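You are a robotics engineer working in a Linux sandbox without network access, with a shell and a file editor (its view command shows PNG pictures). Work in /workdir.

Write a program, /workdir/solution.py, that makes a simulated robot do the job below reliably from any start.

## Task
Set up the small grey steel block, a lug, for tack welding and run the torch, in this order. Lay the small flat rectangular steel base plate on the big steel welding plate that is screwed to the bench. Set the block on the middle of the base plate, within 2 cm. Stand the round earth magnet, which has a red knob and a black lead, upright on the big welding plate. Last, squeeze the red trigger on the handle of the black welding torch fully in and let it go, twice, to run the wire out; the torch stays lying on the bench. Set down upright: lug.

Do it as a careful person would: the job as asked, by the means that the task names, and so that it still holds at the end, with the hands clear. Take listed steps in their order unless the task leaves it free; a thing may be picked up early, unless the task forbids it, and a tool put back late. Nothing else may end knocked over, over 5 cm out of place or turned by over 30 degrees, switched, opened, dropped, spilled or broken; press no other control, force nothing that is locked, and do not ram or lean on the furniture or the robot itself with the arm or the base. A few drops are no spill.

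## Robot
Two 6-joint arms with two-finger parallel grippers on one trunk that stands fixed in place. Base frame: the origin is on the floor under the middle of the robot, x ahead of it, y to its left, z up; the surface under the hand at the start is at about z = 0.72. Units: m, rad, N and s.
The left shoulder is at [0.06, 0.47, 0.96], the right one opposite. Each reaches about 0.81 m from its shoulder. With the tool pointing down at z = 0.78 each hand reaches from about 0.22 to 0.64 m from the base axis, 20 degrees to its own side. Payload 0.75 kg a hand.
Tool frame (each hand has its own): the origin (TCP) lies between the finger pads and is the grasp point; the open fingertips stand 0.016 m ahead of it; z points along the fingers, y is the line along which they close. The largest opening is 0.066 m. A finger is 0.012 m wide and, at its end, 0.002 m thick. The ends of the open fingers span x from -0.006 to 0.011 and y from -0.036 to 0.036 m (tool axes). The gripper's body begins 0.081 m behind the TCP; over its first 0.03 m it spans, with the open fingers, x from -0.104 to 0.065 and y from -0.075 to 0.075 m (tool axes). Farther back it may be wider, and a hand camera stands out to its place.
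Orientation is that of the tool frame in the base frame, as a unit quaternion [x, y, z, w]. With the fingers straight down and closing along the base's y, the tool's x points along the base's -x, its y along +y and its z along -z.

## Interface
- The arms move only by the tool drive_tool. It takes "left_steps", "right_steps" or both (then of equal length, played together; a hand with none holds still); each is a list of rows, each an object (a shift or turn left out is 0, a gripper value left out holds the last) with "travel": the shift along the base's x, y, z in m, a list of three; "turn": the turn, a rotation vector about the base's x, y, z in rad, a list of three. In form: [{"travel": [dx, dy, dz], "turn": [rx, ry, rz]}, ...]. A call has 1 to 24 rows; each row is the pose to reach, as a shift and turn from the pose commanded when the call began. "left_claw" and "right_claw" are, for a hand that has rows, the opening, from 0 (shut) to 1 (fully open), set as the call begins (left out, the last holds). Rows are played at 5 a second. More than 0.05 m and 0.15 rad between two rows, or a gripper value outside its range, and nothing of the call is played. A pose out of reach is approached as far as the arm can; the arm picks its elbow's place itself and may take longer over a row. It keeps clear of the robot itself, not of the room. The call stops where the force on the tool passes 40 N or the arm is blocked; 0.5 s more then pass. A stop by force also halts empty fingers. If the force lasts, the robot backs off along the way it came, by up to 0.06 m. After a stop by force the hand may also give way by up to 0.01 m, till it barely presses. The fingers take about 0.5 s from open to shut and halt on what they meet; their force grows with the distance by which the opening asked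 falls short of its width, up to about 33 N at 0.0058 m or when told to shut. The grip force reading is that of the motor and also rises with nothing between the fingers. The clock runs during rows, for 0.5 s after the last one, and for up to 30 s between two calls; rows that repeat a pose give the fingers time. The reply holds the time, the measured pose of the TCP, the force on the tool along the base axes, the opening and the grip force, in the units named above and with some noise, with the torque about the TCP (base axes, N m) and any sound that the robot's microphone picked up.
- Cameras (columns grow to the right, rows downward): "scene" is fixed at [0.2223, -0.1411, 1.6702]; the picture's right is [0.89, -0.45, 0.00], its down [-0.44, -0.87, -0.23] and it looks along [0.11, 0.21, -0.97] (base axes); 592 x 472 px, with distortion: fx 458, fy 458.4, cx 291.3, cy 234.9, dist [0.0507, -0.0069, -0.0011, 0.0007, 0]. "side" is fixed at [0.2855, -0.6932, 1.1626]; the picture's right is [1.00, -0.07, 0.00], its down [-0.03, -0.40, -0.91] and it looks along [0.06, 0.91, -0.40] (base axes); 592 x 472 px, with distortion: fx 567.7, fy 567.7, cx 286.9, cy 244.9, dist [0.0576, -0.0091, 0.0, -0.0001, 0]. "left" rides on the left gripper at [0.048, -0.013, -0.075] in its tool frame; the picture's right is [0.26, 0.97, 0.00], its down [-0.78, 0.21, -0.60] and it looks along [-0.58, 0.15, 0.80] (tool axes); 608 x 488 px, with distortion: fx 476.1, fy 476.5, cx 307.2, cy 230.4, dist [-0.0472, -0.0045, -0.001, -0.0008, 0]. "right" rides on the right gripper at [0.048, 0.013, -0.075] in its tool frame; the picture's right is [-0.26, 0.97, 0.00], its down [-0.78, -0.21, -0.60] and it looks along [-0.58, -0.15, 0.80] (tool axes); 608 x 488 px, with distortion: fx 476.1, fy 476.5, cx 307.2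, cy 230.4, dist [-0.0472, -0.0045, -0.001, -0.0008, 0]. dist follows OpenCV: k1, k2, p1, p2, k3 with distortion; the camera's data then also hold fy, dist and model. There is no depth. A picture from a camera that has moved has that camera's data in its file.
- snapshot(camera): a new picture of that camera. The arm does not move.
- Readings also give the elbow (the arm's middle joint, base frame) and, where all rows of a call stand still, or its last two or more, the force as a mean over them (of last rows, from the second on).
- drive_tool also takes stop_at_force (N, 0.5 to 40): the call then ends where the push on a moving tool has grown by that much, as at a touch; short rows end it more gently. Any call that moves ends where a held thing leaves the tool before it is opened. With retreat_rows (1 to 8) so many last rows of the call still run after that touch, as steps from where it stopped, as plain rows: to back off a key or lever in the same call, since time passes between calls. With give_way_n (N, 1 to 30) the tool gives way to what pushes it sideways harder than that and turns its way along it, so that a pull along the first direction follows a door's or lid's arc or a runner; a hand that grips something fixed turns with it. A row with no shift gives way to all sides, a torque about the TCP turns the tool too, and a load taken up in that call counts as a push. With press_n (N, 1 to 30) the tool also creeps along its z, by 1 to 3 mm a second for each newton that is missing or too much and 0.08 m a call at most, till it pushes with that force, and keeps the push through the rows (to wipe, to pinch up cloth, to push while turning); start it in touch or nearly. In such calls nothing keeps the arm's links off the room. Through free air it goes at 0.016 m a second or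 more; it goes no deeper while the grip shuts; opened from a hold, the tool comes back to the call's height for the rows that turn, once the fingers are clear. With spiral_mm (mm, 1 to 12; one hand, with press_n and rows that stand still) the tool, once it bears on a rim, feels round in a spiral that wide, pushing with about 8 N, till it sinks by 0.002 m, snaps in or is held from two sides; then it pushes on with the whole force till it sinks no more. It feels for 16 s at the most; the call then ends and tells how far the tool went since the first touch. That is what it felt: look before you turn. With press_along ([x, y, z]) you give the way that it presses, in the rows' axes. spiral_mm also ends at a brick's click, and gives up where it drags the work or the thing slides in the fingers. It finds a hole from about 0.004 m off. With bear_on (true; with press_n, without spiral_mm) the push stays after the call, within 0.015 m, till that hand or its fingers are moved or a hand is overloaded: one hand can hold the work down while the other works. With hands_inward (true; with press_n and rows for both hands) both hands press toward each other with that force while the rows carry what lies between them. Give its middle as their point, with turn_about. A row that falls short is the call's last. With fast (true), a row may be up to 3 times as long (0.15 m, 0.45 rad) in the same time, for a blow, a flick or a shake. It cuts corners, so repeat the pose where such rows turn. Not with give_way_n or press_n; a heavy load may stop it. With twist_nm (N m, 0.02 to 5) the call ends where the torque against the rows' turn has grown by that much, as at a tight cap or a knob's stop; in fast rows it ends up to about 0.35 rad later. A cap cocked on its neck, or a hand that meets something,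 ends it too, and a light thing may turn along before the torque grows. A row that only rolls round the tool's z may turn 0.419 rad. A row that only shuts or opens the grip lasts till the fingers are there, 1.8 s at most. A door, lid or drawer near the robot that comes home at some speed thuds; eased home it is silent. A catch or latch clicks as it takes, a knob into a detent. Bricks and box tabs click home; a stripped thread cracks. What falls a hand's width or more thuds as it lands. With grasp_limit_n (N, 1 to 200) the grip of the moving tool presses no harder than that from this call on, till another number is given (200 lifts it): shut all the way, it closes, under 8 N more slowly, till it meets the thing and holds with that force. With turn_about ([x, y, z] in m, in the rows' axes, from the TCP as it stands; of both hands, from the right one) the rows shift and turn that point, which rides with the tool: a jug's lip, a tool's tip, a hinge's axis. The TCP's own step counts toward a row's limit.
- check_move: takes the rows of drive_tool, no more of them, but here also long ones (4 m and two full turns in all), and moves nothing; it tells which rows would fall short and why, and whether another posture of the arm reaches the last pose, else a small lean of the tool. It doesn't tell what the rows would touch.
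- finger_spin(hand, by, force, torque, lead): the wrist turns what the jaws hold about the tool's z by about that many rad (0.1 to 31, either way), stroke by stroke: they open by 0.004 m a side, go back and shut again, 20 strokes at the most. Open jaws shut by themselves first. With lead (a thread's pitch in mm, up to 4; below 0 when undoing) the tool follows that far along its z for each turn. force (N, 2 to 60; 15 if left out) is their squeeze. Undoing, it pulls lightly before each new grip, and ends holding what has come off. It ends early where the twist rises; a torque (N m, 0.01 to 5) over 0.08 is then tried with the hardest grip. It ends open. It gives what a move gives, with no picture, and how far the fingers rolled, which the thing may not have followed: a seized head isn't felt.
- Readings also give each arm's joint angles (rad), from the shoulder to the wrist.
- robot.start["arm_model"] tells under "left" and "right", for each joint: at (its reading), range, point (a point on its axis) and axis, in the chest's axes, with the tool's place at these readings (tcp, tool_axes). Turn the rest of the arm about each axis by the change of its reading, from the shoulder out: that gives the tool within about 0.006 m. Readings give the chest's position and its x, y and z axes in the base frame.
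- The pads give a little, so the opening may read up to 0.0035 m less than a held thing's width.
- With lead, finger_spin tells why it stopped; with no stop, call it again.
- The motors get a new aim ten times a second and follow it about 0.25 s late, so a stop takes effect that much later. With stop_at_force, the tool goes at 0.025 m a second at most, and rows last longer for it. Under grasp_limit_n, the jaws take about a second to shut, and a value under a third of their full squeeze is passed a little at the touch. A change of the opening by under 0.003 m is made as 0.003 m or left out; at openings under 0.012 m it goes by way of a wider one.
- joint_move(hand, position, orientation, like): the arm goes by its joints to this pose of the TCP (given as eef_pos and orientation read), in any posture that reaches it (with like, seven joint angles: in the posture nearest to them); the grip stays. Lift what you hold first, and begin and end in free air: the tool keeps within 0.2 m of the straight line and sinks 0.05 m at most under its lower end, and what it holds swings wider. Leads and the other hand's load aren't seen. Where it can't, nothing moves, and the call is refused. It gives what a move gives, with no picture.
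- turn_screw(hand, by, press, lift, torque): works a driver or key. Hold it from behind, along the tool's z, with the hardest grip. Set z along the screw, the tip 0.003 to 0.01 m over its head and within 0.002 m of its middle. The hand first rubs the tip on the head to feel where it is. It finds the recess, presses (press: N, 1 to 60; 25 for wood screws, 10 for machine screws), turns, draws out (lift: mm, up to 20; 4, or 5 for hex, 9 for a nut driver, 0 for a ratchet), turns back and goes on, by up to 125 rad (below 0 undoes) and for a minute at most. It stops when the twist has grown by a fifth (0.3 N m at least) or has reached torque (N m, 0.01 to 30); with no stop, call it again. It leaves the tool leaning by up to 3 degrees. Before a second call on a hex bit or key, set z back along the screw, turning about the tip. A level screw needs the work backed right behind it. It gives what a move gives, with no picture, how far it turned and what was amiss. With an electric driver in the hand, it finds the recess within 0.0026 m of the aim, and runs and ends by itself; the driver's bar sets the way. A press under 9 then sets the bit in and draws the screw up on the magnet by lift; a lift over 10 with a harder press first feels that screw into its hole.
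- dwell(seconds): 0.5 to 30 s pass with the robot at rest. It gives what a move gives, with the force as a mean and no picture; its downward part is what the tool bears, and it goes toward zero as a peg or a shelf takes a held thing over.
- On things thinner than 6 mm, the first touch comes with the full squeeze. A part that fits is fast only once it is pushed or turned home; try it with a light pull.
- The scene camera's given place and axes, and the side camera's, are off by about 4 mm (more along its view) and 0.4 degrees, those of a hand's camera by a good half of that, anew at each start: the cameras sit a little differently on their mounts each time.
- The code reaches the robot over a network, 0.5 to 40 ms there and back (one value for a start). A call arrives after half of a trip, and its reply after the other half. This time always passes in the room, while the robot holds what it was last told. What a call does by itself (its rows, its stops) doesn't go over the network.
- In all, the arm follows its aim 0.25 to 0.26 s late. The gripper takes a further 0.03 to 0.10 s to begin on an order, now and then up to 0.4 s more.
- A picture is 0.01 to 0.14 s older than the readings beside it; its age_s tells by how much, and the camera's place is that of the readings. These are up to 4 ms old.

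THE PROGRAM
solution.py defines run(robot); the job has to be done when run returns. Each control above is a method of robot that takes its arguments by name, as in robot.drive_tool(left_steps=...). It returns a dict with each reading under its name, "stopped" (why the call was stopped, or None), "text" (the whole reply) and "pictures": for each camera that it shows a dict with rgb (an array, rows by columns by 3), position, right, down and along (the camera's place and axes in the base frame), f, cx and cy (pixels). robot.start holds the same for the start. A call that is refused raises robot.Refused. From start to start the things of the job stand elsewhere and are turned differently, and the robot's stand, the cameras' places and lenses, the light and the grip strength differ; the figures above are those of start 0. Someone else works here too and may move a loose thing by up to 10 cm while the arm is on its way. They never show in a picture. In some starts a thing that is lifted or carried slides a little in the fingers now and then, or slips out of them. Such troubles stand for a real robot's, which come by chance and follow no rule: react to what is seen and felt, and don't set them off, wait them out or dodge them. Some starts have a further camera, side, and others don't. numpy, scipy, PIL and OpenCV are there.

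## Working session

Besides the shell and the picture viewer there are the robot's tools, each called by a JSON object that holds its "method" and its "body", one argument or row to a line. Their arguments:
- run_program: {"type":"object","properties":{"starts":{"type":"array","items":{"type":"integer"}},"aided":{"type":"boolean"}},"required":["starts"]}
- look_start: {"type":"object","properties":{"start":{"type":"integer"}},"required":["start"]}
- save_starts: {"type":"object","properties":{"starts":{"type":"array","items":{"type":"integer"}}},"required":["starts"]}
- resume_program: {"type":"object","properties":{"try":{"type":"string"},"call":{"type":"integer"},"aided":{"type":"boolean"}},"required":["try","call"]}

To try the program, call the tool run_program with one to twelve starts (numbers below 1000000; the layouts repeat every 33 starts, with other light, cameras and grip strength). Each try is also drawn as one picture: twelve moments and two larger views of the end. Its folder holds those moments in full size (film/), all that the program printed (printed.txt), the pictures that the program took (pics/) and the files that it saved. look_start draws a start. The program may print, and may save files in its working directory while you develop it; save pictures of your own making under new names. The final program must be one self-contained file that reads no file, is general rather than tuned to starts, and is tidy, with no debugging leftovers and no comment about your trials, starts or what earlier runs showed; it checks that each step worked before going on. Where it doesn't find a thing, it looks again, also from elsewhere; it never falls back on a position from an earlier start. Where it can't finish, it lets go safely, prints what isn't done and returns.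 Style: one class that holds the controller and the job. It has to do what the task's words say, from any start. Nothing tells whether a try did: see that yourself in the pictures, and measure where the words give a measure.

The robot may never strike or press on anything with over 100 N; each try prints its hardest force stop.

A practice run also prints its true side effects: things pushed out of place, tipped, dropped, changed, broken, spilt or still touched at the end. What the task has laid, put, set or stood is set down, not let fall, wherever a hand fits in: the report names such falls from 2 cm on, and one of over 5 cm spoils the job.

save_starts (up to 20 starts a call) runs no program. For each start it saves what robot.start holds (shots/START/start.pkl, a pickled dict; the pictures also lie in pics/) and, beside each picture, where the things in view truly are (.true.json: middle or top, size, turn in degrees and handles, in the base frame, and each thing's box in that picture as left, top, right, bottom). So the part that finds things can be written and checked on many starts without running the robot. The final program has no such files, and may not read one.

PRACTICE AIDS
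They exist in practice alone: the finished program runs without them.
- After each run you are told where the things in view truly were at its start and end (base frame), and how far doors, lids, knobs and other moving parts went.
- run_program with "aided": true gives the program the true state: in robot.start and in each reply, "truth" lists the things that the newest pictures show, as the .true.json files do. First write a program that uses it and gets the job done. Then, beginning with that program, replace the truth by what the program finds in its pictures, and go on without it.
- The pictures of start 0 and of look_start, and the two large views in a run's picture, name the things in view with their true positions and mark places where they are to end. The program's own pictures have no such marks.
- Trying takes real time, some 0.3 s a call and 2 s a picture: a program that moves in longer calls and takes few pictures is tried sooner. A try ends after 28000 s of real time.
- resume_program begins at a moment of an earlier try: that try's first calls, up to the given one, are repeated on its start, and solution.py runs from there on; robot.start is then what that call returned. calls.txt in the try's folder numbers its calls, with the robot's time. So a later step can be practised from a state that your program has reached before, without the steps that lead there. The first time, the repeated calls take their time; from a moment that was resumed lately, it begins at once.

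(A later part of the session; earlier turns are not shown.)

```bash
cd /workdir; cat dev/p2.py
```

```text
# ---------------------------------------------------------------- arms and planning

HANDS = ("left", "right")
SHOULDER = {"left": np.array([0.06, 0.47, 0.96]), "right": np.array([0.06, -0.47, 0.96])}
UPPER_ARM, FOREARM, WRIST = 0.3059, 0.300, 0.1997
JOINT_LOW = np.array([-2.6, -2.8, 0.65, -2.6, 0.25, -2.95])
JOINT_HIGH = np.array([2.6, -0.21, 2.75, 2.6, 2.1, 2.95])
LIFT, ELBOW = 1, 2   # the joints that raise the upper arm and bend the elbow
STRETCHED = 1.25     # an elbow that is bent less than this
PARKED = {"left": np.array([0.0, 0.21, 0.97, -1.8, 0.0]),
          "right": np.array([0.0, -0.21, 0.97, 1.8, 0.0])}

# Boxes to keep clear of, as x, y and z ranges: the robot's platform in the base frame; the
# grinder, its rest, post and buttons, the pot, the welder and the hand tools from the middle
# of the welding plate (x to the right along it, y away from the robot); the torch in its frame.
PLATFORM = ((-0.3, 0.18), (-0.6, 0.6), (0.78, 0.84))
FIXTURES = (((0.365, 0.62), (0.035, 0.35), (0, 0.19)),
            ((0.363, 0.43), (-0.02, 0.035), (0.1, 0.115)),
            ((0.425, 0.438), (0.008, 0.025), (0, 0.11)),
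            ((0.46, 0.545), (0.0, 0.045), (0, 0.065)),
            ((0.25, 0.36), (0.17, 0.28), (0, 0.105)),
            ((0.73, 1.1), (-0.04, 0.4), (0, 0.28)),
            ((-0.36, -0.22), (-0.16, 0.11), (0, 0.04)),
            ((0.0, 0.16), (0.18, 0.26), (0, 0.04)))
TORCH = (((-0.04, 0.12), (-0.021, 0.021), (0, 0.03)),
         ((-0.11, -0.04), (-0.005, 0.015), (0, 0.022)),
         ((-0.19, -0.11), (-0.075, 0.015), (0, 0.022)))

GAPS = (0.004, -0.001, -0.006)   # to those boxes; the smaller ones use up their safety margin

YAWS = np.radians(np.arange(0, 360, 10))
LEANS = np.radians(np.arange(-30, 51, 10))
STAGES = corners(np.arange(0.28, 0.62, 0.03), np.arange(-0.2, 0.25, 0.03), (BENCH_Z,))
LOOKOUTS = corners((0.28, 0.5), np.linspace(-0.4, 0.4, 5), (BENCH_Z,))
MIDDLE = np.array([0.35, 0, BENCH_Z])   # of the bench within reach
PLATE_SPOTS = corners(np.linspace(-0.15, 0.15, 4), (-0.1, 0, 0.1), (WELDING_PLATE[2],))


def tool_axes(poses):
    return about(2, poses[..., 3]) @ about(1, np.pi - poses[..., 4])


def joint_angles(hand, place, axes):
    """Waist, shoulder, elbow, forearm roll, wrist pitch and wrist roll for these tool poses."""
    reach = place - WRIST * axes[..., 2] - SHOULDER[hand]
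    span = np.linalg.norm(reach, axis=-1)
    waist, rise = np.arctan2(reach[..., 1], reach[..., 0]), np.arcsin(reach[..., 2] / span)
    upper, fore = (np.arccos(np.clip((a * a + span ** 2 - b * b) / (2 * a * span), -1, 1))
                   for a, b in ((UPPER_ARM, FOREARM), (FOREARM, UPPER_ARM)))
    w = about(1, rise - fore) @ about(2, -waist) @ axes @ about(1, -np.pi / 2)
    return np.stack([waist, -rise - upper, upper + fore, np.arctan2(w[..., 1, 0], -w[..., 2, 0]),
                     np.arccos(np.clip(w[..., 0, 0], -1, 1)),
                     np.arctan2(w[..., 0, 1], w[..., 0, 2])], -1)


def tool_pose(hand, q):
    """The tool's place and axes at these joint angles."""
    upper = about(2, q[..., 0]) @ about(1, q[..., 1])
    fore = upper @ about(1, q[..., 2])
    axes = (fore @ about(0, q[..., 3]) @ about(1, q[..., 4]) @ about(0, q[..., 5])
            @ about(1, np.pi / 2))
    return (SHOULDER[hand] + UPPER_ARM * upper[..., 0] + FOREARM * fore[..., 0]
            + WRIST * axes[..., 2]), axes


def step_between(hand, start, end):
    """The tool's shift and turn from one set of joint angles to another."""
    (origin, place), (before, after) = tool_pose(hand, np.array([start, end]))
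    return place - origin, Rotation.from_matrix(after @ before.T).as_rotvec()


def soft_joints(q, stickiness):
    """How far each joint sags under the arm's weight, and how far friction lets it trail."""
    forearm = FOREARM * np.cos(q[LIFT] + q[ELBOW])
    reach = UPPER_ARM * np.cos(q[LIFT]) + forearm
    return (np.array([0, 0.063 * reach, 0.02 * forearm, 0, 0, 0]),
            np.array([0.002, stickiness * max(reach, 0.25), 0.0065, 0.001, 0.002, 0.002]))


def pose_of(place, axes):
    yaw = np.arctan2(-axes[0, 1], axes[1, 1])
    return np.r_[place, yaw, np.arctan2(axes[:2, 2] @ [np.cos(yaw), np.sin(yaw)], -axes[2, 2])]


def backed(pose, distance, aside=0.0):
    """The pose drawn back along the fingers, and shifted toward the camera's side."""
    moved = np.array(pose, float)
    moved[..., :3] += tool_axes(moved) @ np.array([aside, 0, -distance])
    return moved


def raised(pose, height):
    return pose + np.array([0, 0, height, 0, 0])


def bearing_of(hand, place):
    """The direction in which a place lies from the shoulder."""
    return np.arctan2(place[1] - SHOULDER[hand][1], place[0] - SHOULDER[hand][0])


def swung(hand, pose, angle):
    """The pose to which the waist alone takes the hand."""
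    place = SHOULDER[hand] + about(2, angle) @ (pose[:3] - SHOULDER[hand])
    return np.r_[place, pose[3] + angle, pose[4]]


def path_through(hand, stops, stride):
    """Poses a stride apart from stop to stop, ending gently.

    The wrist swings round the shoulder, so the arm is nowhere more stretched than at a stop.
    """
    stops = np.array(stops, float)
    offset = backed(stops, WRIST)[:, :2] - SHOULDER[hand][:2]
    bearing = np.arctan2(offset[:, 1], offset[:, 0])
    z, yaw, lean = stops[:, 2:].T
    polar = np.c_[np.hypot(*offset.T), bearing, z, wrap(yaw - bearing), lean]
    rows = []
    for a, b in zip(polar, polar[1:]):
        d = b - a
        shift = np.linalg.norm([d[0], d[1] * max(a[0], b[0]), d[2]])
        turn = np.hypot(d[1] + d[3], d[4])
        count = int(np.ceil(max(shift / stride, turn / 0.12, 1e-6)))
        rows += [a + d * (k + 1) / count for k in range(count)]
    rows.insert(-1, b - 0.3 * d / count)
    radius, bearing, z, yaw, lean = np.array(rows).T
    path = np.c_[radius * np.cos(bearing), radius * np.sin(bearing), z, yaw + bearing, lean]
    path[:, :2] += SHOULDER[hand][:2] + WRIST * tool_axes(path)[:, :2, 2]
    return path


def in_turns(start, end, bend):
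    """Steps between two sets of joint angles, each with the joint that moves alone, if any.

    In a stretched arm the friction of shoulder and elbow together reads as a force that would
    stop it. So they move in turns, with the shoulder always on the raised side of the way
    and the elbow going by no more than `bend` at a time. With no `bend` they move together.
    """
    if not bend or min(start[ELBOW], end[ELBOW]) > STRETCHED:
        return [(end, None)]
    way = np.linspace(start, end, 2 + int(abs(end - start)[ELBOW] / bend))
    rising, steps = end[LIFT] < start[LIFT], []
    for a, b in zip(way, way[1:]):
        middle = np.array(a if rising else b)
        middle[LIFT] = min(a[LIFT], b[LIFT])
        steps += zip((middle, b), (LIFT, ELBOW) if rising else (ELBOW, LIFT))
    return steps


def gripper_balls(hand):
    """Balls (x, y, z, radius) in the tool frame that cover the gripper; the fingers come first."""
    fingers = [(0.003, side * y, z, r) for side in (-1, 1) for y, z, r in
               ((0.034, 0.011, 0.005), (0.038, -0.005, 0.01), (0.042, -0.025, 0.016),
                (0.049, -0.055, 0.025))]
    rail = [(0, y, -0.088, 0.022) for y in (-0.058, -0.02, 0.02, 0.058)]
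    camera = (0.052, -0.013 if hand == "left" else 0.013, -0.082, 0.02)
    body = [(-0.095, 0, -0.112, 0.03), (-0.055, 0, -0.115, 0.032)]
    return np.array(fingers + rail + [camera] + body + [(0, 0, z, 0.04) for z in (-0.13, -0.2)])


def extent(thing):
    """The thing as an obstacle: its frame and its box."""
    length, width, height = thing.size
    return thing, ((-length / 2, length / 2), (-width / 2, width / 2), (0, height))


def higher_than(level, obstacles):
    return [(frame, box) for frame, box in obstacles if frame.foot[2] + box[2][1] > level + 0.003]


def distance_to(obstacles, points):
    """How far each point is from the nearest obstacle."""
    nearest = np.ones(np.shape(points)[:-1])
    for frame, box in obstacles:
        low, high = np.array(box).T
        local = to_local(frame, points)
        nearest = np.minimum(nearest, np.linalg.norm(local - np.clip(local, low, high), axis=-1))
    return nearest


def awkwardness(hand, poses, obstacles, load=np.zeros((0, 4)), least_gap=GAPS[0]):
    """The cost of each pose: it rises near a joint's limit or an obstacle, to infinity."""
    axes = tool_axes(poses)
    q = joint_angles(hand, poses[..., :3], axes)
    margin = np.minimum(q - JOINT_LOW, JOINT_HIGH - q)
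    cost = np.where(margin.min(-1) > 0, (np.clip(1 - margin / 0.4, 0, 1) ** 2).sum(-1), np.inf)
    cost += 8 * np.maximum(STRETCHED - q[..., ELBOW], 0) ** 2
    possible = np.isfinite(cost)
    balls = np.vstack([gripper_balls(hand), load])
    centres = poses[possible][:, None, :3] + balls[:, :3] @ axes[possible].swapaxes(1, 2)
    gaps = distance_to(obstacles, centres) - balls[:, 3]
    over_bench = (centres[..., 2] - balls[:, 3] - BENCH_Z)[:, 8:len(balls) - len(load)]
    gap = np.minimum(gaps.min(1), over_bench.min(1))
    cost[possible] += np.where(gap > least_gap, 3 * np.maximum(1 - gap / 0.025, 0) ** 2, np.inf)
    return cost


def vantage(hand, pose, obstacles):
    """A pose from which the hand's camera looks down on this one, as upright as the arm lets it."""
    leans = np.minimum(pose[4], (0.2, 0.35, 0.5, 0.7, 0.9))
    poses = backed(np.c_[np.tile(pose[:4], (len(leans), 1)), leans], 0.11, 0.035)
    return poses[(np.minimum(awkwardness(hand, poses, obstacles), 20) + 5 * leans).argmin()]


def way_up(hand, pose, obstacles):
    """The steepest free way off a pose, between straight up and back along the fingers."""
    for way in np.linspace(raised(pose, 1), backed(pose, 1), 5) - pose:
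        poses = pose + np.outer((0.02, 0.04, 0.06), way)
        if np.isfinite(awkwardness(hand, poses, obstacles, least_gap=0.008)).all():
            break
    return way


def grip_of(size):
    """How a thing is held: how far ahead of the TCP and how high on it, the turns of the hand
    against its length that fit with their costs, and the cost of leaning."""
    turns = np.full(len(YAWS), np.inf)
    if size == MAGNET:
        return 0.004, 0.037, np.zeros(len(YAWS)), 1.0
    turns[::18] = 0
    if size == BASE_PLATE:
        return 0.014, 0.002, turns, 8.0
    if size == TORCH_HANDLE:
        return 0.012, 0.015, turns, 3.0
    if size == MAGNET_FALLEN:
        return 0.004, 0.025, turns, 1.0
    if size == LUG_FALLEN[0]:
        return 0.012, 0.011, np.roll(turns, 9), 0.5
    if size == LUG_FALLEN[1]:
        return 0.012, 0.022, turns, 0.5
    turns[9::18] = 0.5
    return 0.007, 0.023, turns, 2.0


def grasp_pose(size, foot, yaw, lean):
    """The hand's pose on a thing that stands at foot; the last three may be arrays."""
    depth, height = grip_of(size)[:2]
    angles = np.stack(np.broadcast_arrays(foot[..., 0], yaw, lean)[1:], -1)
    axes = about(2, angles[..., 0]) @ about(1, np.pi - angles[..., 1])
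    lift = height + (0.005 * np.abs(np.sin(angles[..., 1:])) if size == BASE_PLATE else 0)
    return np.concatenate([foot + lift * UP - axes @ np.array([0.004, 0, depth]), angles], -1)


def grasp_costs(hand, size, feet, yaws, room):
    """The cost of holding a thing at each foot, by yaw and lean of the hand.

    `room` holds the obstacles, the gap to them, and the poses at which things have gone wrong.
    """
    feet = np.reshape(feet, (-1, 1, 1, 3))
    obstacles = higher_than(feet[..., 2].max(), room.obstacles)
    poses = grasp_pose(size, feet, yaws[:, None], LEANS)
    cost = awkwardness(hand, poses, obstacles, least_gap=room.gap) + grip_of(size)[3] * LEANS ** 2
    possible = np.isfinite(cost)
    cost[possible] += 0.3 * awkwardness(hand, backed(poses[possible], 0.05), obstacles,
                                        least_gap=room.gap)
    for failed_hand, failed in room.failures:
        apart = wrap(poses - failed) / [0.018, 0.018, 0.018, 0.6, 0.4]
        cost += 1.5 * (failed_hand == hand) * np.exp(-(apart ** 2).sum(-1))
    return cost


def tipping(lug, up):
    """How to tip a lug whose top points along `up`: into which size, by which turns of the hand.

    Tipping brings up the face that lies ahead of the hand. None for a lug that stands right.
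    """
    turns = grip_of(lug.size)[2]
    if lug.size in LUG_FALLEN:
        ahead = about(2, lug.yaw + YAWS)[..., 0]
        return SimpleNamespace(into=LUG, turns=np.where(ahead @ up > -0.5, turns, np.inf))
    if up[2] < -0.5:
        return SimpleNamespace(into=LUG_FALLEN[0], turns=grip_of(LUG_FALLEN[0])[2])
    return None


def place_costs(hand, size, feet, room, tip):
    """The cost of setting a thing down at each foot, by yaw and by the lean at which it was taken.

    A lug is tipped by taking it at the least lean and setting it down at the greatest.
    """
    cost = grasp_costs(hand, tip.into if tip else size, feet, YAWS, room)
    return np.where(LEANS == LEANS[0], cost[..., -1:], np.inf) if tip else cost


def best_transfer(thing, feet, prices, room, tip=None):
    """The easiest way to take a thing and set it down at one of these feet.

    `prices` is the cost of the thing ending at each foot with each of YAWS.
    """
    turn_costs = tip.turns if tip else grip_of(thing.size)[2]
    best = SimpleNamespace(cost=np.inf)
    for hand in HANDS:
        picks = grasp_costs(hand, thing.size, thing.foot, thing.yaw + YAWS, room)[0]
        picks = picks + turn_costs[:, None]
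        places = place_costs(hand, thing.size, feet, room, tip)
        for turn, lean in np.argwhere(np.isfinite(picks)):
            swing = np.abs(wrap(YAWS - thing.yaw - YAWS[turn]))
            total = picks[turn, lean] + places[..., lean] + np.roll(prices, turn, 1) + 0.2 * swing
            spot, yaw = np.unravel_index(total.argmin(), total.shape)
            if total[spot, yaw] < best.cost:
                goal = thing_at(feet[spot], feet[spot][2], YAWS[yaw] - YAWS[turn],
                                tip.into if tip else thing.size)
                best = SimpleNamespace(cost=total[spot, yaw], hand=hand, goal=goal, turn=YAWS[turn],
                                       lean=LEANS[lean], last_lean=LEANS[-1 if tip else lean])
    return best


def onward_costs(size, stages, feet, prices, room, tip):
    """What it costs to bring a thing on to one of these feet from each stage and each of YAWS."""
    turn_costs = tip.turns if tip else grip_of(size)[2]
    onward = np.full((len(stages), len(YAWS)), np.inf)
    for hand in HANDS:
        places = place_costs(hand, size, feet, room, tip) + prices.min(1)[:, None, None]
        whole = (grasp_costs(hand, size, stages, YAWS, room) + places.min((0, 1))).min(-1)
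        for turn in np.flatnonzero(np.isfinite(turn_costs)):
            onward = np.minimum(onward, np.roll(whole, -turn, 1) + turn_costs[turn])
    return onward


def best_route(hand, start, goal, obstacles, load=np.zeros((0, 4))):
    """The stops from start to goal: up, across and down, as low as the obstacles let it be.

    A load is kept above the higher of its two places, and may be drawn back as it is lifted.
    """
    heights, behind = (0, 0.015, 0.035, 0.06, 0.1, 0.16), -np.r_[about(2, start[3])[:, 0], 0, 0]
    least = 0.03 + np.maximum([goal[2] - start[2], start[2] - goal[2]], 0) if len(load) else (0, 0)
    routes, climb = [], 30 if len(load) else 8
    backs = (0, 0.05, 0.09) if len(load) else (0,)
    for up, down, back in itertools.product(heights, heights, backs):
        stops = [start, raised(start, least[0] + up) + back * behind,
                 raised(goal, least[1] + down), goal]
        path = path_through(hand, stops, 0.015)
        away = np.minimum(*(np.linalg.norm(path[:, :3] - end[:3], axis=1) for end in (start, goal)))
        cost = np.where(away > 0.03, awkwardness(hand, path, obstacles, load),
                        awkwardness(hand, path, obstacles))
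        worst = np.sort(np.minimum(cost, 30))[-5:].mean()
        routes.append((worst + climb * (up + down) + 3 * back, stops))
    return min(routes, key=lambda route: route[0])[1][1:]
```

```bash
cd /workdir; cat dev/dbg0.py; cat dev/x2.py; ls runs/075_start558/pics | wc -l; ls runs/075_start558/pics | grep png | tr '\n' ' ' | cut -c1-3000
```

```text
import pickle, time, traceback, builtins
TR=open('trace.txt','w')
def print(*a,**k):
    builtins.print(*a,file=TR,flush=True)
    if not str(a[0]).startswith(('  ','SURVEY','PLAN','Setback','DRAG')): builtins.print(*[str(x)[-300:] for x in a])
np.set_printoptions(suppress=True, precision=1, linewidth=200)
LOG=[]; JL=[]
TN={BASE_PLATE:'steel base plate',LUG:'steel lug',MAGNET:'earth magnet',TORCH_HANDLE:'torch trigger'}
def fmt(t): return f'({t.foot[0]*1000:.1f},{t.foot[1]*1000:.1f},{t.foot[2]*1000:.0f}) {np.degrees(t.yaw):.1f}'
def fp(p): return f'({p[0]*1000:.1f},{p[1]*1000:.1f},{p[2]*1000:.1f}) {np.degrees(p[3]):.1f} {np.degrees(p[4]):.1f}'
def pack(view): return SimpleNamespace(**{**vars(view),'rgb':view.rgb.astype(np.uint8),'usable':view.usable.copy()})
class Spy:
    def __init__(s,robot): s.r=robot; s.start=robot.start if 'left' in (robot.start.get('pictures') or {}) and 'right' in robot.start['pictures'] else dict(robot.start,pictures={c:robot.snapshot(camera=c)['pictures'][c] for c in ('left','right','scene')}); s.Refused=robot.Refused; s.T={}; s.n=0; s.up(robot.start)
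    def up(s,r):
        t=r.get('truth')
        if t:
            for x in (t['things'] if isinstance(t,dict) else t): s.T[x['name']]=x
        return r
    def __getattr__(s,k):
        def f(**kw):
            s.n+=1
            return s.up(getattr(s.r,k)(**kw))
        return f
_fit=fit_thing
def fit_thing(view,thing,pivot,spread,reaches,*a,**k):
    r=_fit(view,thing,pivot,spread,reaches,*a,**k); LAST['fit']=r
    return r
LAST={}
class Dbg(Job):
    def truth(self,kind):
        t=self.robot.T[TN[kind]]; c=np.array(t['centre'])
        if kind==TORCH_HANDLE:
            y=np.arctan2(t['axis'][1],t['axis'][0])-np.pi/2
            return thing_at(c+about(2,y)@[0,.016,0],BENCH_Z,y,kind)
        return thing_at(c,t['foot_top_z'][0],np.radians(t['yaw']),kind)
    def drive(self,hand,stops,**k):
        a=self.arms[hand]
        try: super().drive(hand,stops,**k)
        finally:
            e=self.pose(hand)-stops[-1]
            print(f"  #{self.robot.n} t{self.reading['clock']} {hand[0]} to {fp(stops[-1])} err {e[:3]*1000} {np.degrees(wrap(e[3:]))} F{np.round(self.reading[hand+'_contact_force'])} w{self.width(hand)*1000:.1f}",'touch' if k.get('touching') else round(a.stickiness*1000))
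    def set_fingers(self,hand,o,*a,**k):
        w=super().set_fingers(hand,o,*a,**k); print(f"  #{self.robot.n} fingers {o} w {w*1000:.1f} grip {self.reading[hand+'_grip_force']} at {fp(self.pose(hand))}",self.reading.get('heard')); return w
    def look(self,camera):
        v=super().look(camera)
        LOG.append(dict(n=self.robot.n,cam=camera,view=pack(v),T=dict(self.robot.T),things=dict(self.things),plate=self.plate,pose=self.true_pose(camera) if camera in HANDS else None))
        return v
    def sight(self,hand,thing,radius):
        LAST['fit']=None; r=super().sight(hand,thing,radius)
        LOG[-1].update(thing=thing,radius=radius); f=LAST['fit']; a=self.arms[hand]
        print(f"  #{self.robot.n} sight {thing.size} {fmt(thing)} ->",r and f"{fmt(r)} {r.size if r.size!=thing.size else ''}",f and f"share {f[3]:.2f}",f"tilt {np.degrees(Rotation.from_matrix(a.tilt).as_rotvec())} rise {a.rise*1000:.1f} mount {a.mount_share:.2f}")
        return r
    def identify(self,kind,view,spot=None):
        r=super().identify(kind,view,spot); c=sorted(LAST['found'],key=lambda x:-x[0])
        b=[x for x in c if np.linalg.norm(x[1].foot-c[0][1].foot)>.03]
        print(f"SURVEY #{self.robot.n} {TN[kind]} {'' if spot is None else spot[:2]*1000}",r and fmt(r),f"{c[0][0] if c else 0:.2f}/{b[0][0] if b else 0:.2f}",b and fmt(b[0][1]))
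        return r
    def inspect(self,t):
        r=super().inspect(t); b=self.things.get(BASE_PLATE); print('SURVEY inspect',fmt(t),r and (fmt(r),r.size,b and to_local(b,r.foot)[:2]*1000)); return r
    def transfer(self,kind,plan):
        print(f"PLAN {TN[kind]} {plan.hand} cost {plan.cost:.1f} turn {np.degrees(plan.turn):.0f} lean {np.degrees(plan.lean):.0f} goal {fmt(plan.goal)}")
        super().transfer(kind,plan)
    def note_top(self,p):
        super().note_top(p); print('  top',round(max(t@w for t in self.lug_tops for w in (p,p[::-1])),2),self.lug_up)
    def drag(self,*a):
        r=super().drag(*a); print('DRAG',r); return r
    def slide_torch_back(self,*a):
        r=super().slide_torch_back(*a); print('PLAN push torch',r,fmt(self.things[TORCH_HANDLE]),fmt(self.torch_home)); return r
    def draw_in(self,*a):
        print('PLAN draw in'); super().draw_in(*a)
    def slide_magnet(self,*a):
        print('PLAN slide magnet'); return super().slide_magnet(*a)
_lik=likeliest
def likeliest(found,least):
    LAST['found']=found; return _lik(found,least)
def run(robot):
    t0=time.time(); J=Dbg(Spy(robot))
    try: J.work()
    except Exception: print(traceback.format_exc())
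    pickle.dump(LOG,open('log.pkl','wb')); print('real',round(time.time()-t0),'calls',J.robot.n,'clock',J.reading['clock'])
_init=Job.__init__
def init(s,r):
    _init(s,r); s.things={LUG:thing_at(LUGAT,.74,LUGYAW,LUG)}
Job.__init__=init
class Film(Dbg):
    def drive(self,hand,stops,**k):
        try: super().drive(hand,stops,**k)
        finally:
            if self.arms[hand].carrying is not None and not k.get('touching'): self.shot()
    def shot(self):
        self.robot.snapshot(camera='side' if 'side' in self.robot.start['pictures'] or SIDE else 'scene'); t=self.robot.T.get('earth magnet'); print('  shot',self.robot.n,t and (t['centre'],t['yaw'],t['tilt']))
    def set_fingers(self,*a,**k):
        w=super().set_fingers(*a,**k); self.shot(); return w
Dbg=Film
306
000_left.png 000_right.png 000_scene.png 000_side.png 006_scene.png 007_side.png 011_right.png 015_right.png 019_left.png 022_left.png 027_scene.png 030_right.png 036_left.png 040_left.png 069_scene.png 072_right.png 075_scene.png 077_right.png 080_right.png 086_left.png 095_left.png 104_left.png 116_left.png 120_left.png 124_left.png 127_left.png 138_left.png 143_left.png 144_left.png 146_left.png 150_scene.png 154_left.png 155_left.png 164_left.png 165_left.png 168_left.png 169_left.png 175_left.png 176_left.png 179_left.png 180_left.png 189_left.png 190_left.png 194_left.png 195_left.png 197_left.png 198_left.png 201_left.png 202_left.png 206_left.png 207_left.png 209_left.png 210_left.png 212_left.png 213_left.png 217_left.png 228_left.png 238_left.png 242_left.png 249_left.png 256_left.png 262_left.png 272_left.png 282_left.png 285_left.png 289_left.png 292_left.png 295_left.png 303_left.png 312_left.png 315_left.png 316_side.png 323_right.png 327_right.png 329_scene.png 331_right.png 334_right.png 336_scene.png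 338_right.png 340_scene.png 342_right.png 344_scene.png 346_right.png 348_scene.png 350_right.png 352_right.png 357_left.png 366_left.png 369_left.png 378_right.png 387_left.png 394_left.png 401_left.png 405_left.png 410_left.png 421_left.png 425_left.png 426_left.png 429_left.png 430_left.png 435_left.png 438_left.png 443_left.png 444_left.png 448_left.png 449_left.png 452_left.png 453_left.png 460_left.png 461_left.png 464_left.png 465_left.png 467_left.png 468_left.png 472_left.png 475_left.png 478_left.png 479_left.png 483_left.png 484_left.png 492_left.png 502_left.png 503_side.png 510_right.png 513_right.png 515_scene.png 517_right.png 519_scene.png 521_right.png 523_right.png 525_scene.png 527_right.png 529_scene.png 531_right.png 533_scene.png 536_left.png 541_left.png 545_left.png 548_left.png 572_scene.png 576_left.png 577_left.png 583_right.png 588_right.png 591_right.png 617_scene.png 620_left.png 621_left.png 626_right.png 628_right.png 639_scene.png 642_left.png 643_left.png 
```

```bash
cd /workdir; python3 - <<'E'
import cv2, numpy as np
d='runs/075_start558/pics/'
names=['006_scene','027_scene','069_scene','150_scene','329_scene','348_scene','515_scene','533_scene','572_scene']
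ims=[]
for n in names:
    im=cv2.imread(d+n+'.png')[150:350,130:370]
    im=cv2.resize(cv2.convertScaleAbs(im,alpha=1.6),None,fx=2,fy=2,interpolation=cv2.INTER_CUBIC)
    cv2.putText(im,n,(5,20),0,0.7,(0,255,255),2); ims.append(im)
cv2.imwrite('/tmp/a.png',np.vstack([np.hstack(ims[i:i+3]) for i in (0,3,6)]))
names=['011_right','015_right','019_left','022_left','030_right','036_left','323_right','327_right','331_right','334_right','338_right','342_right','346_right','350_right','352_right','510_right','513_right','517_right','521_right','523_right','527_right','531_right','536_left','541_left']
ims=[]
for n in names:
    im=cv2.imread(d+n+'.png'); im=cv2.resize(cv2.convertScaleAbs(im,alpha=1.4),(304,244))
    cv2.putText(im,n,(5,20),0,0.6,(0,255,255),2); ims.append(im)
cv2.imwrite('/tmp/b.png',np.vstack([np.hstack(ims[i:i+6]) for i in (0,6,12,18)]))
E
cat dev/p1b.py
```

```text
def likeliest(found, least):
    """Of pairs (score, thing), the thing with the best score; None if that is too low."""
    score, thing = max(found, key=lambda pair: pair[0], default=(0, None))
    return thing if score > least else None


def find_welding_plate(view):
    """The welding plate, with its y pointing away from the robot; None if it is not seen."""
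    like = thing_at((0.55, 0), BENCH_Z, 0, WELDING_PLATE)
    turns = np.radians(np.arange(0, 180, 3))
    plate = likeliest(find_rectangles(view, like, 0.6, 0.006, turns), 0.5)
    if plate is not None:
        spread = (0.02, 0.02, 0.005, 0.003, 0.003, 0.1)
        plate = fit_thing(view, plate, plate.foot, spread, (6, 4, 2.5))[0]
        plate.yaw += np.pi * (to_local(plate, np.zeros(3))[1] > 0)
    return plate


def find_things(view, size, level, centre, radius):
    """Where things of this size seem to stand at this level, as (score up to 1, thing)."""
    if size in MAGNETS:
        height, shape = (0.038, (0.035, 0.032)) if size == MAGNET else (0.025, (0.035, 0.021))
        return [(1.15 - np.linalg.norm(np.subtract(patch.size[:2], shape)) / 0.04,
                 thing_at(patch.foot, level, 0, size))
                for patch in red_patches(view, level + height)]
    if size != TORCH_HANDLE:
        step, turn = (0.003, 7.5) if size == BASE_PLATE else (0.002, 15)
        return find_rectangles(view, thing_at(centre, level, 0, size), radius, step,
                               np.radians(np.arange(0, 180, turn)))
    found, teal = [], tint(view, "teal")
    for patch, flip in itertools.product(red_patches(view, level + 0.018), (0, np.pi)):
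        torch = thing_at(patch.foot, level, patch.yaw + flip, size)
        torch.foot = to_base(torch, [0, 0.018, 0])
        label = to_base(torch, corners((-0.012, 0, 0.012), (0.001, 0.005, 0.009), (0.03,)))
        labelled = min(sample(teal, project(view, label[None])).mean() / 0.12, 1)
        misfit = np.linalg.norm(np.subtract(patch.size[:2], (0.05, 0.008))) / 0.06
        found.append((0.2 + labelled - misfit, torch))
    return found


def search_red(view, thing, radius):
    """The likely poses of the torch or the magnet, by the largest red patch near where it was."""
    middles = {MAGNET: (0, 0, 0.038), MAGNET_FALLEN: (0, 0, 0.025), TORCH_HANDLE: (0, -0.016, 0.02)}
    middle, poses = to_base(thing, middles[thing.size]), [(thing.yaw, thing.size)]
    if thing.size in MAGNETS and radius > 0.05:
        turns = thing.yaw + np.radians(np.arange(-80, 81, 20))
        poses = [(thing.yaw, MAGNET)] + [(yaw, MAGNET_FALLEN) for yaw in turns]
    for pixels in sorted(red_outlines(view), key=cv2.contourArea, reverse=True):
        ray = rays(view, cv2.minAreaRect(pixels)[0])[0]
        spot = view.pos + ray * (ray @ (middle - view.pos)) / (ray @ ray)
        if np.linalg.norm(spot - middle) < radius:
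            feet = [spot - about(2, yaw) @ middles[size] for yaw, size in poses]
            return [thing_at(foot, foot[2], *pose) for foot, pose in zip(feet, poses)]
    return []


def search_near(view, thing, radius):
    """The likely poses of a thing within a radius of where it was; it may have toppled."""
    size = thing.size
    if size in (*MAGNETS, TORCH_HANDLE):
        return search_red(view, thing, radius)
    sizes, swing = ((BASE_PLATE,), 16) if size == BASE_PLATE else (LUGS, 88)
    turns = thing.yaw + np.radians(np.arange(-swing, swing + 1, 4))
    found = [pair for other in sizes for pair in find_rectangles(
        view, thing_at(thing.foot, thing.foot[2], 0, other), radius, 0.001, turns)]
    if shows_by_lines(thing):
        return [box for _, box in sorted(found, key=lambda pair: -pair[0])[:10]]
    return [likeliest([(score - 0.15 * (box.size != size), box) for score, box in found],
                      0.42 if on_steel(thing) else 0.25)]


def closer_look(view, thing, pivot, radius):
    """The thing as a hand's camera shows it, with the camera's tilt and rise; None if absent."""
    by_lines = shows_by_lines(thing)
    radius = max(radius, 0.012 * by_lines, 0.025 * (thing.size in MAGNETS))
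    fits = []
    for guess in filter(None, search_near(view, thing, radius) if radius else [thing]):
        spread = (0.01, 0.01, 0.006, 0.03, 0.03, 0.001 if guess.size == MAGNET else 0.1)
        seen, turn, rise, share = fit_thing(view, guess, pivot, spread,
                                            (10, 5, 3) if by_lines else (24, 12, 6, 3))
        rise -= seen.foot[2] - thing.foot[2]
        seen.foot[2] = thing.foot[2]
        if seen.size == MAGNET_FALLEN:   # this outline also fits an upright knob, which goes first
            share = 0.38 + share / 4
        fits.append((share - 0.05 * (seen.size != thing.size), (seen, turn, rise)))
    return likeliest(fits, 0.47)


def mottling(view, lug):
    """The faint pattern of rust on the lug's upper face, whatever the shadows, as a unit vector."""
    grid = corners(np.linspace(-0.4, 0.4, 64), np.linspace(-0.32, 0.32, 26), (1,)) * lug.size
    light = np.log(sample(view.rgb, project(view, to_base(lug, grid).reshape(64, 26, 3))) + 6)
    pattern = cv2.GaussianBlur(light[..., 2] - light[..., 0], (0, 0), 3.0).ravel()
    return (pattern - pattern.mean()) / (pattern.std() * np.sqrt(len(pattern)) + 1e-9)
```

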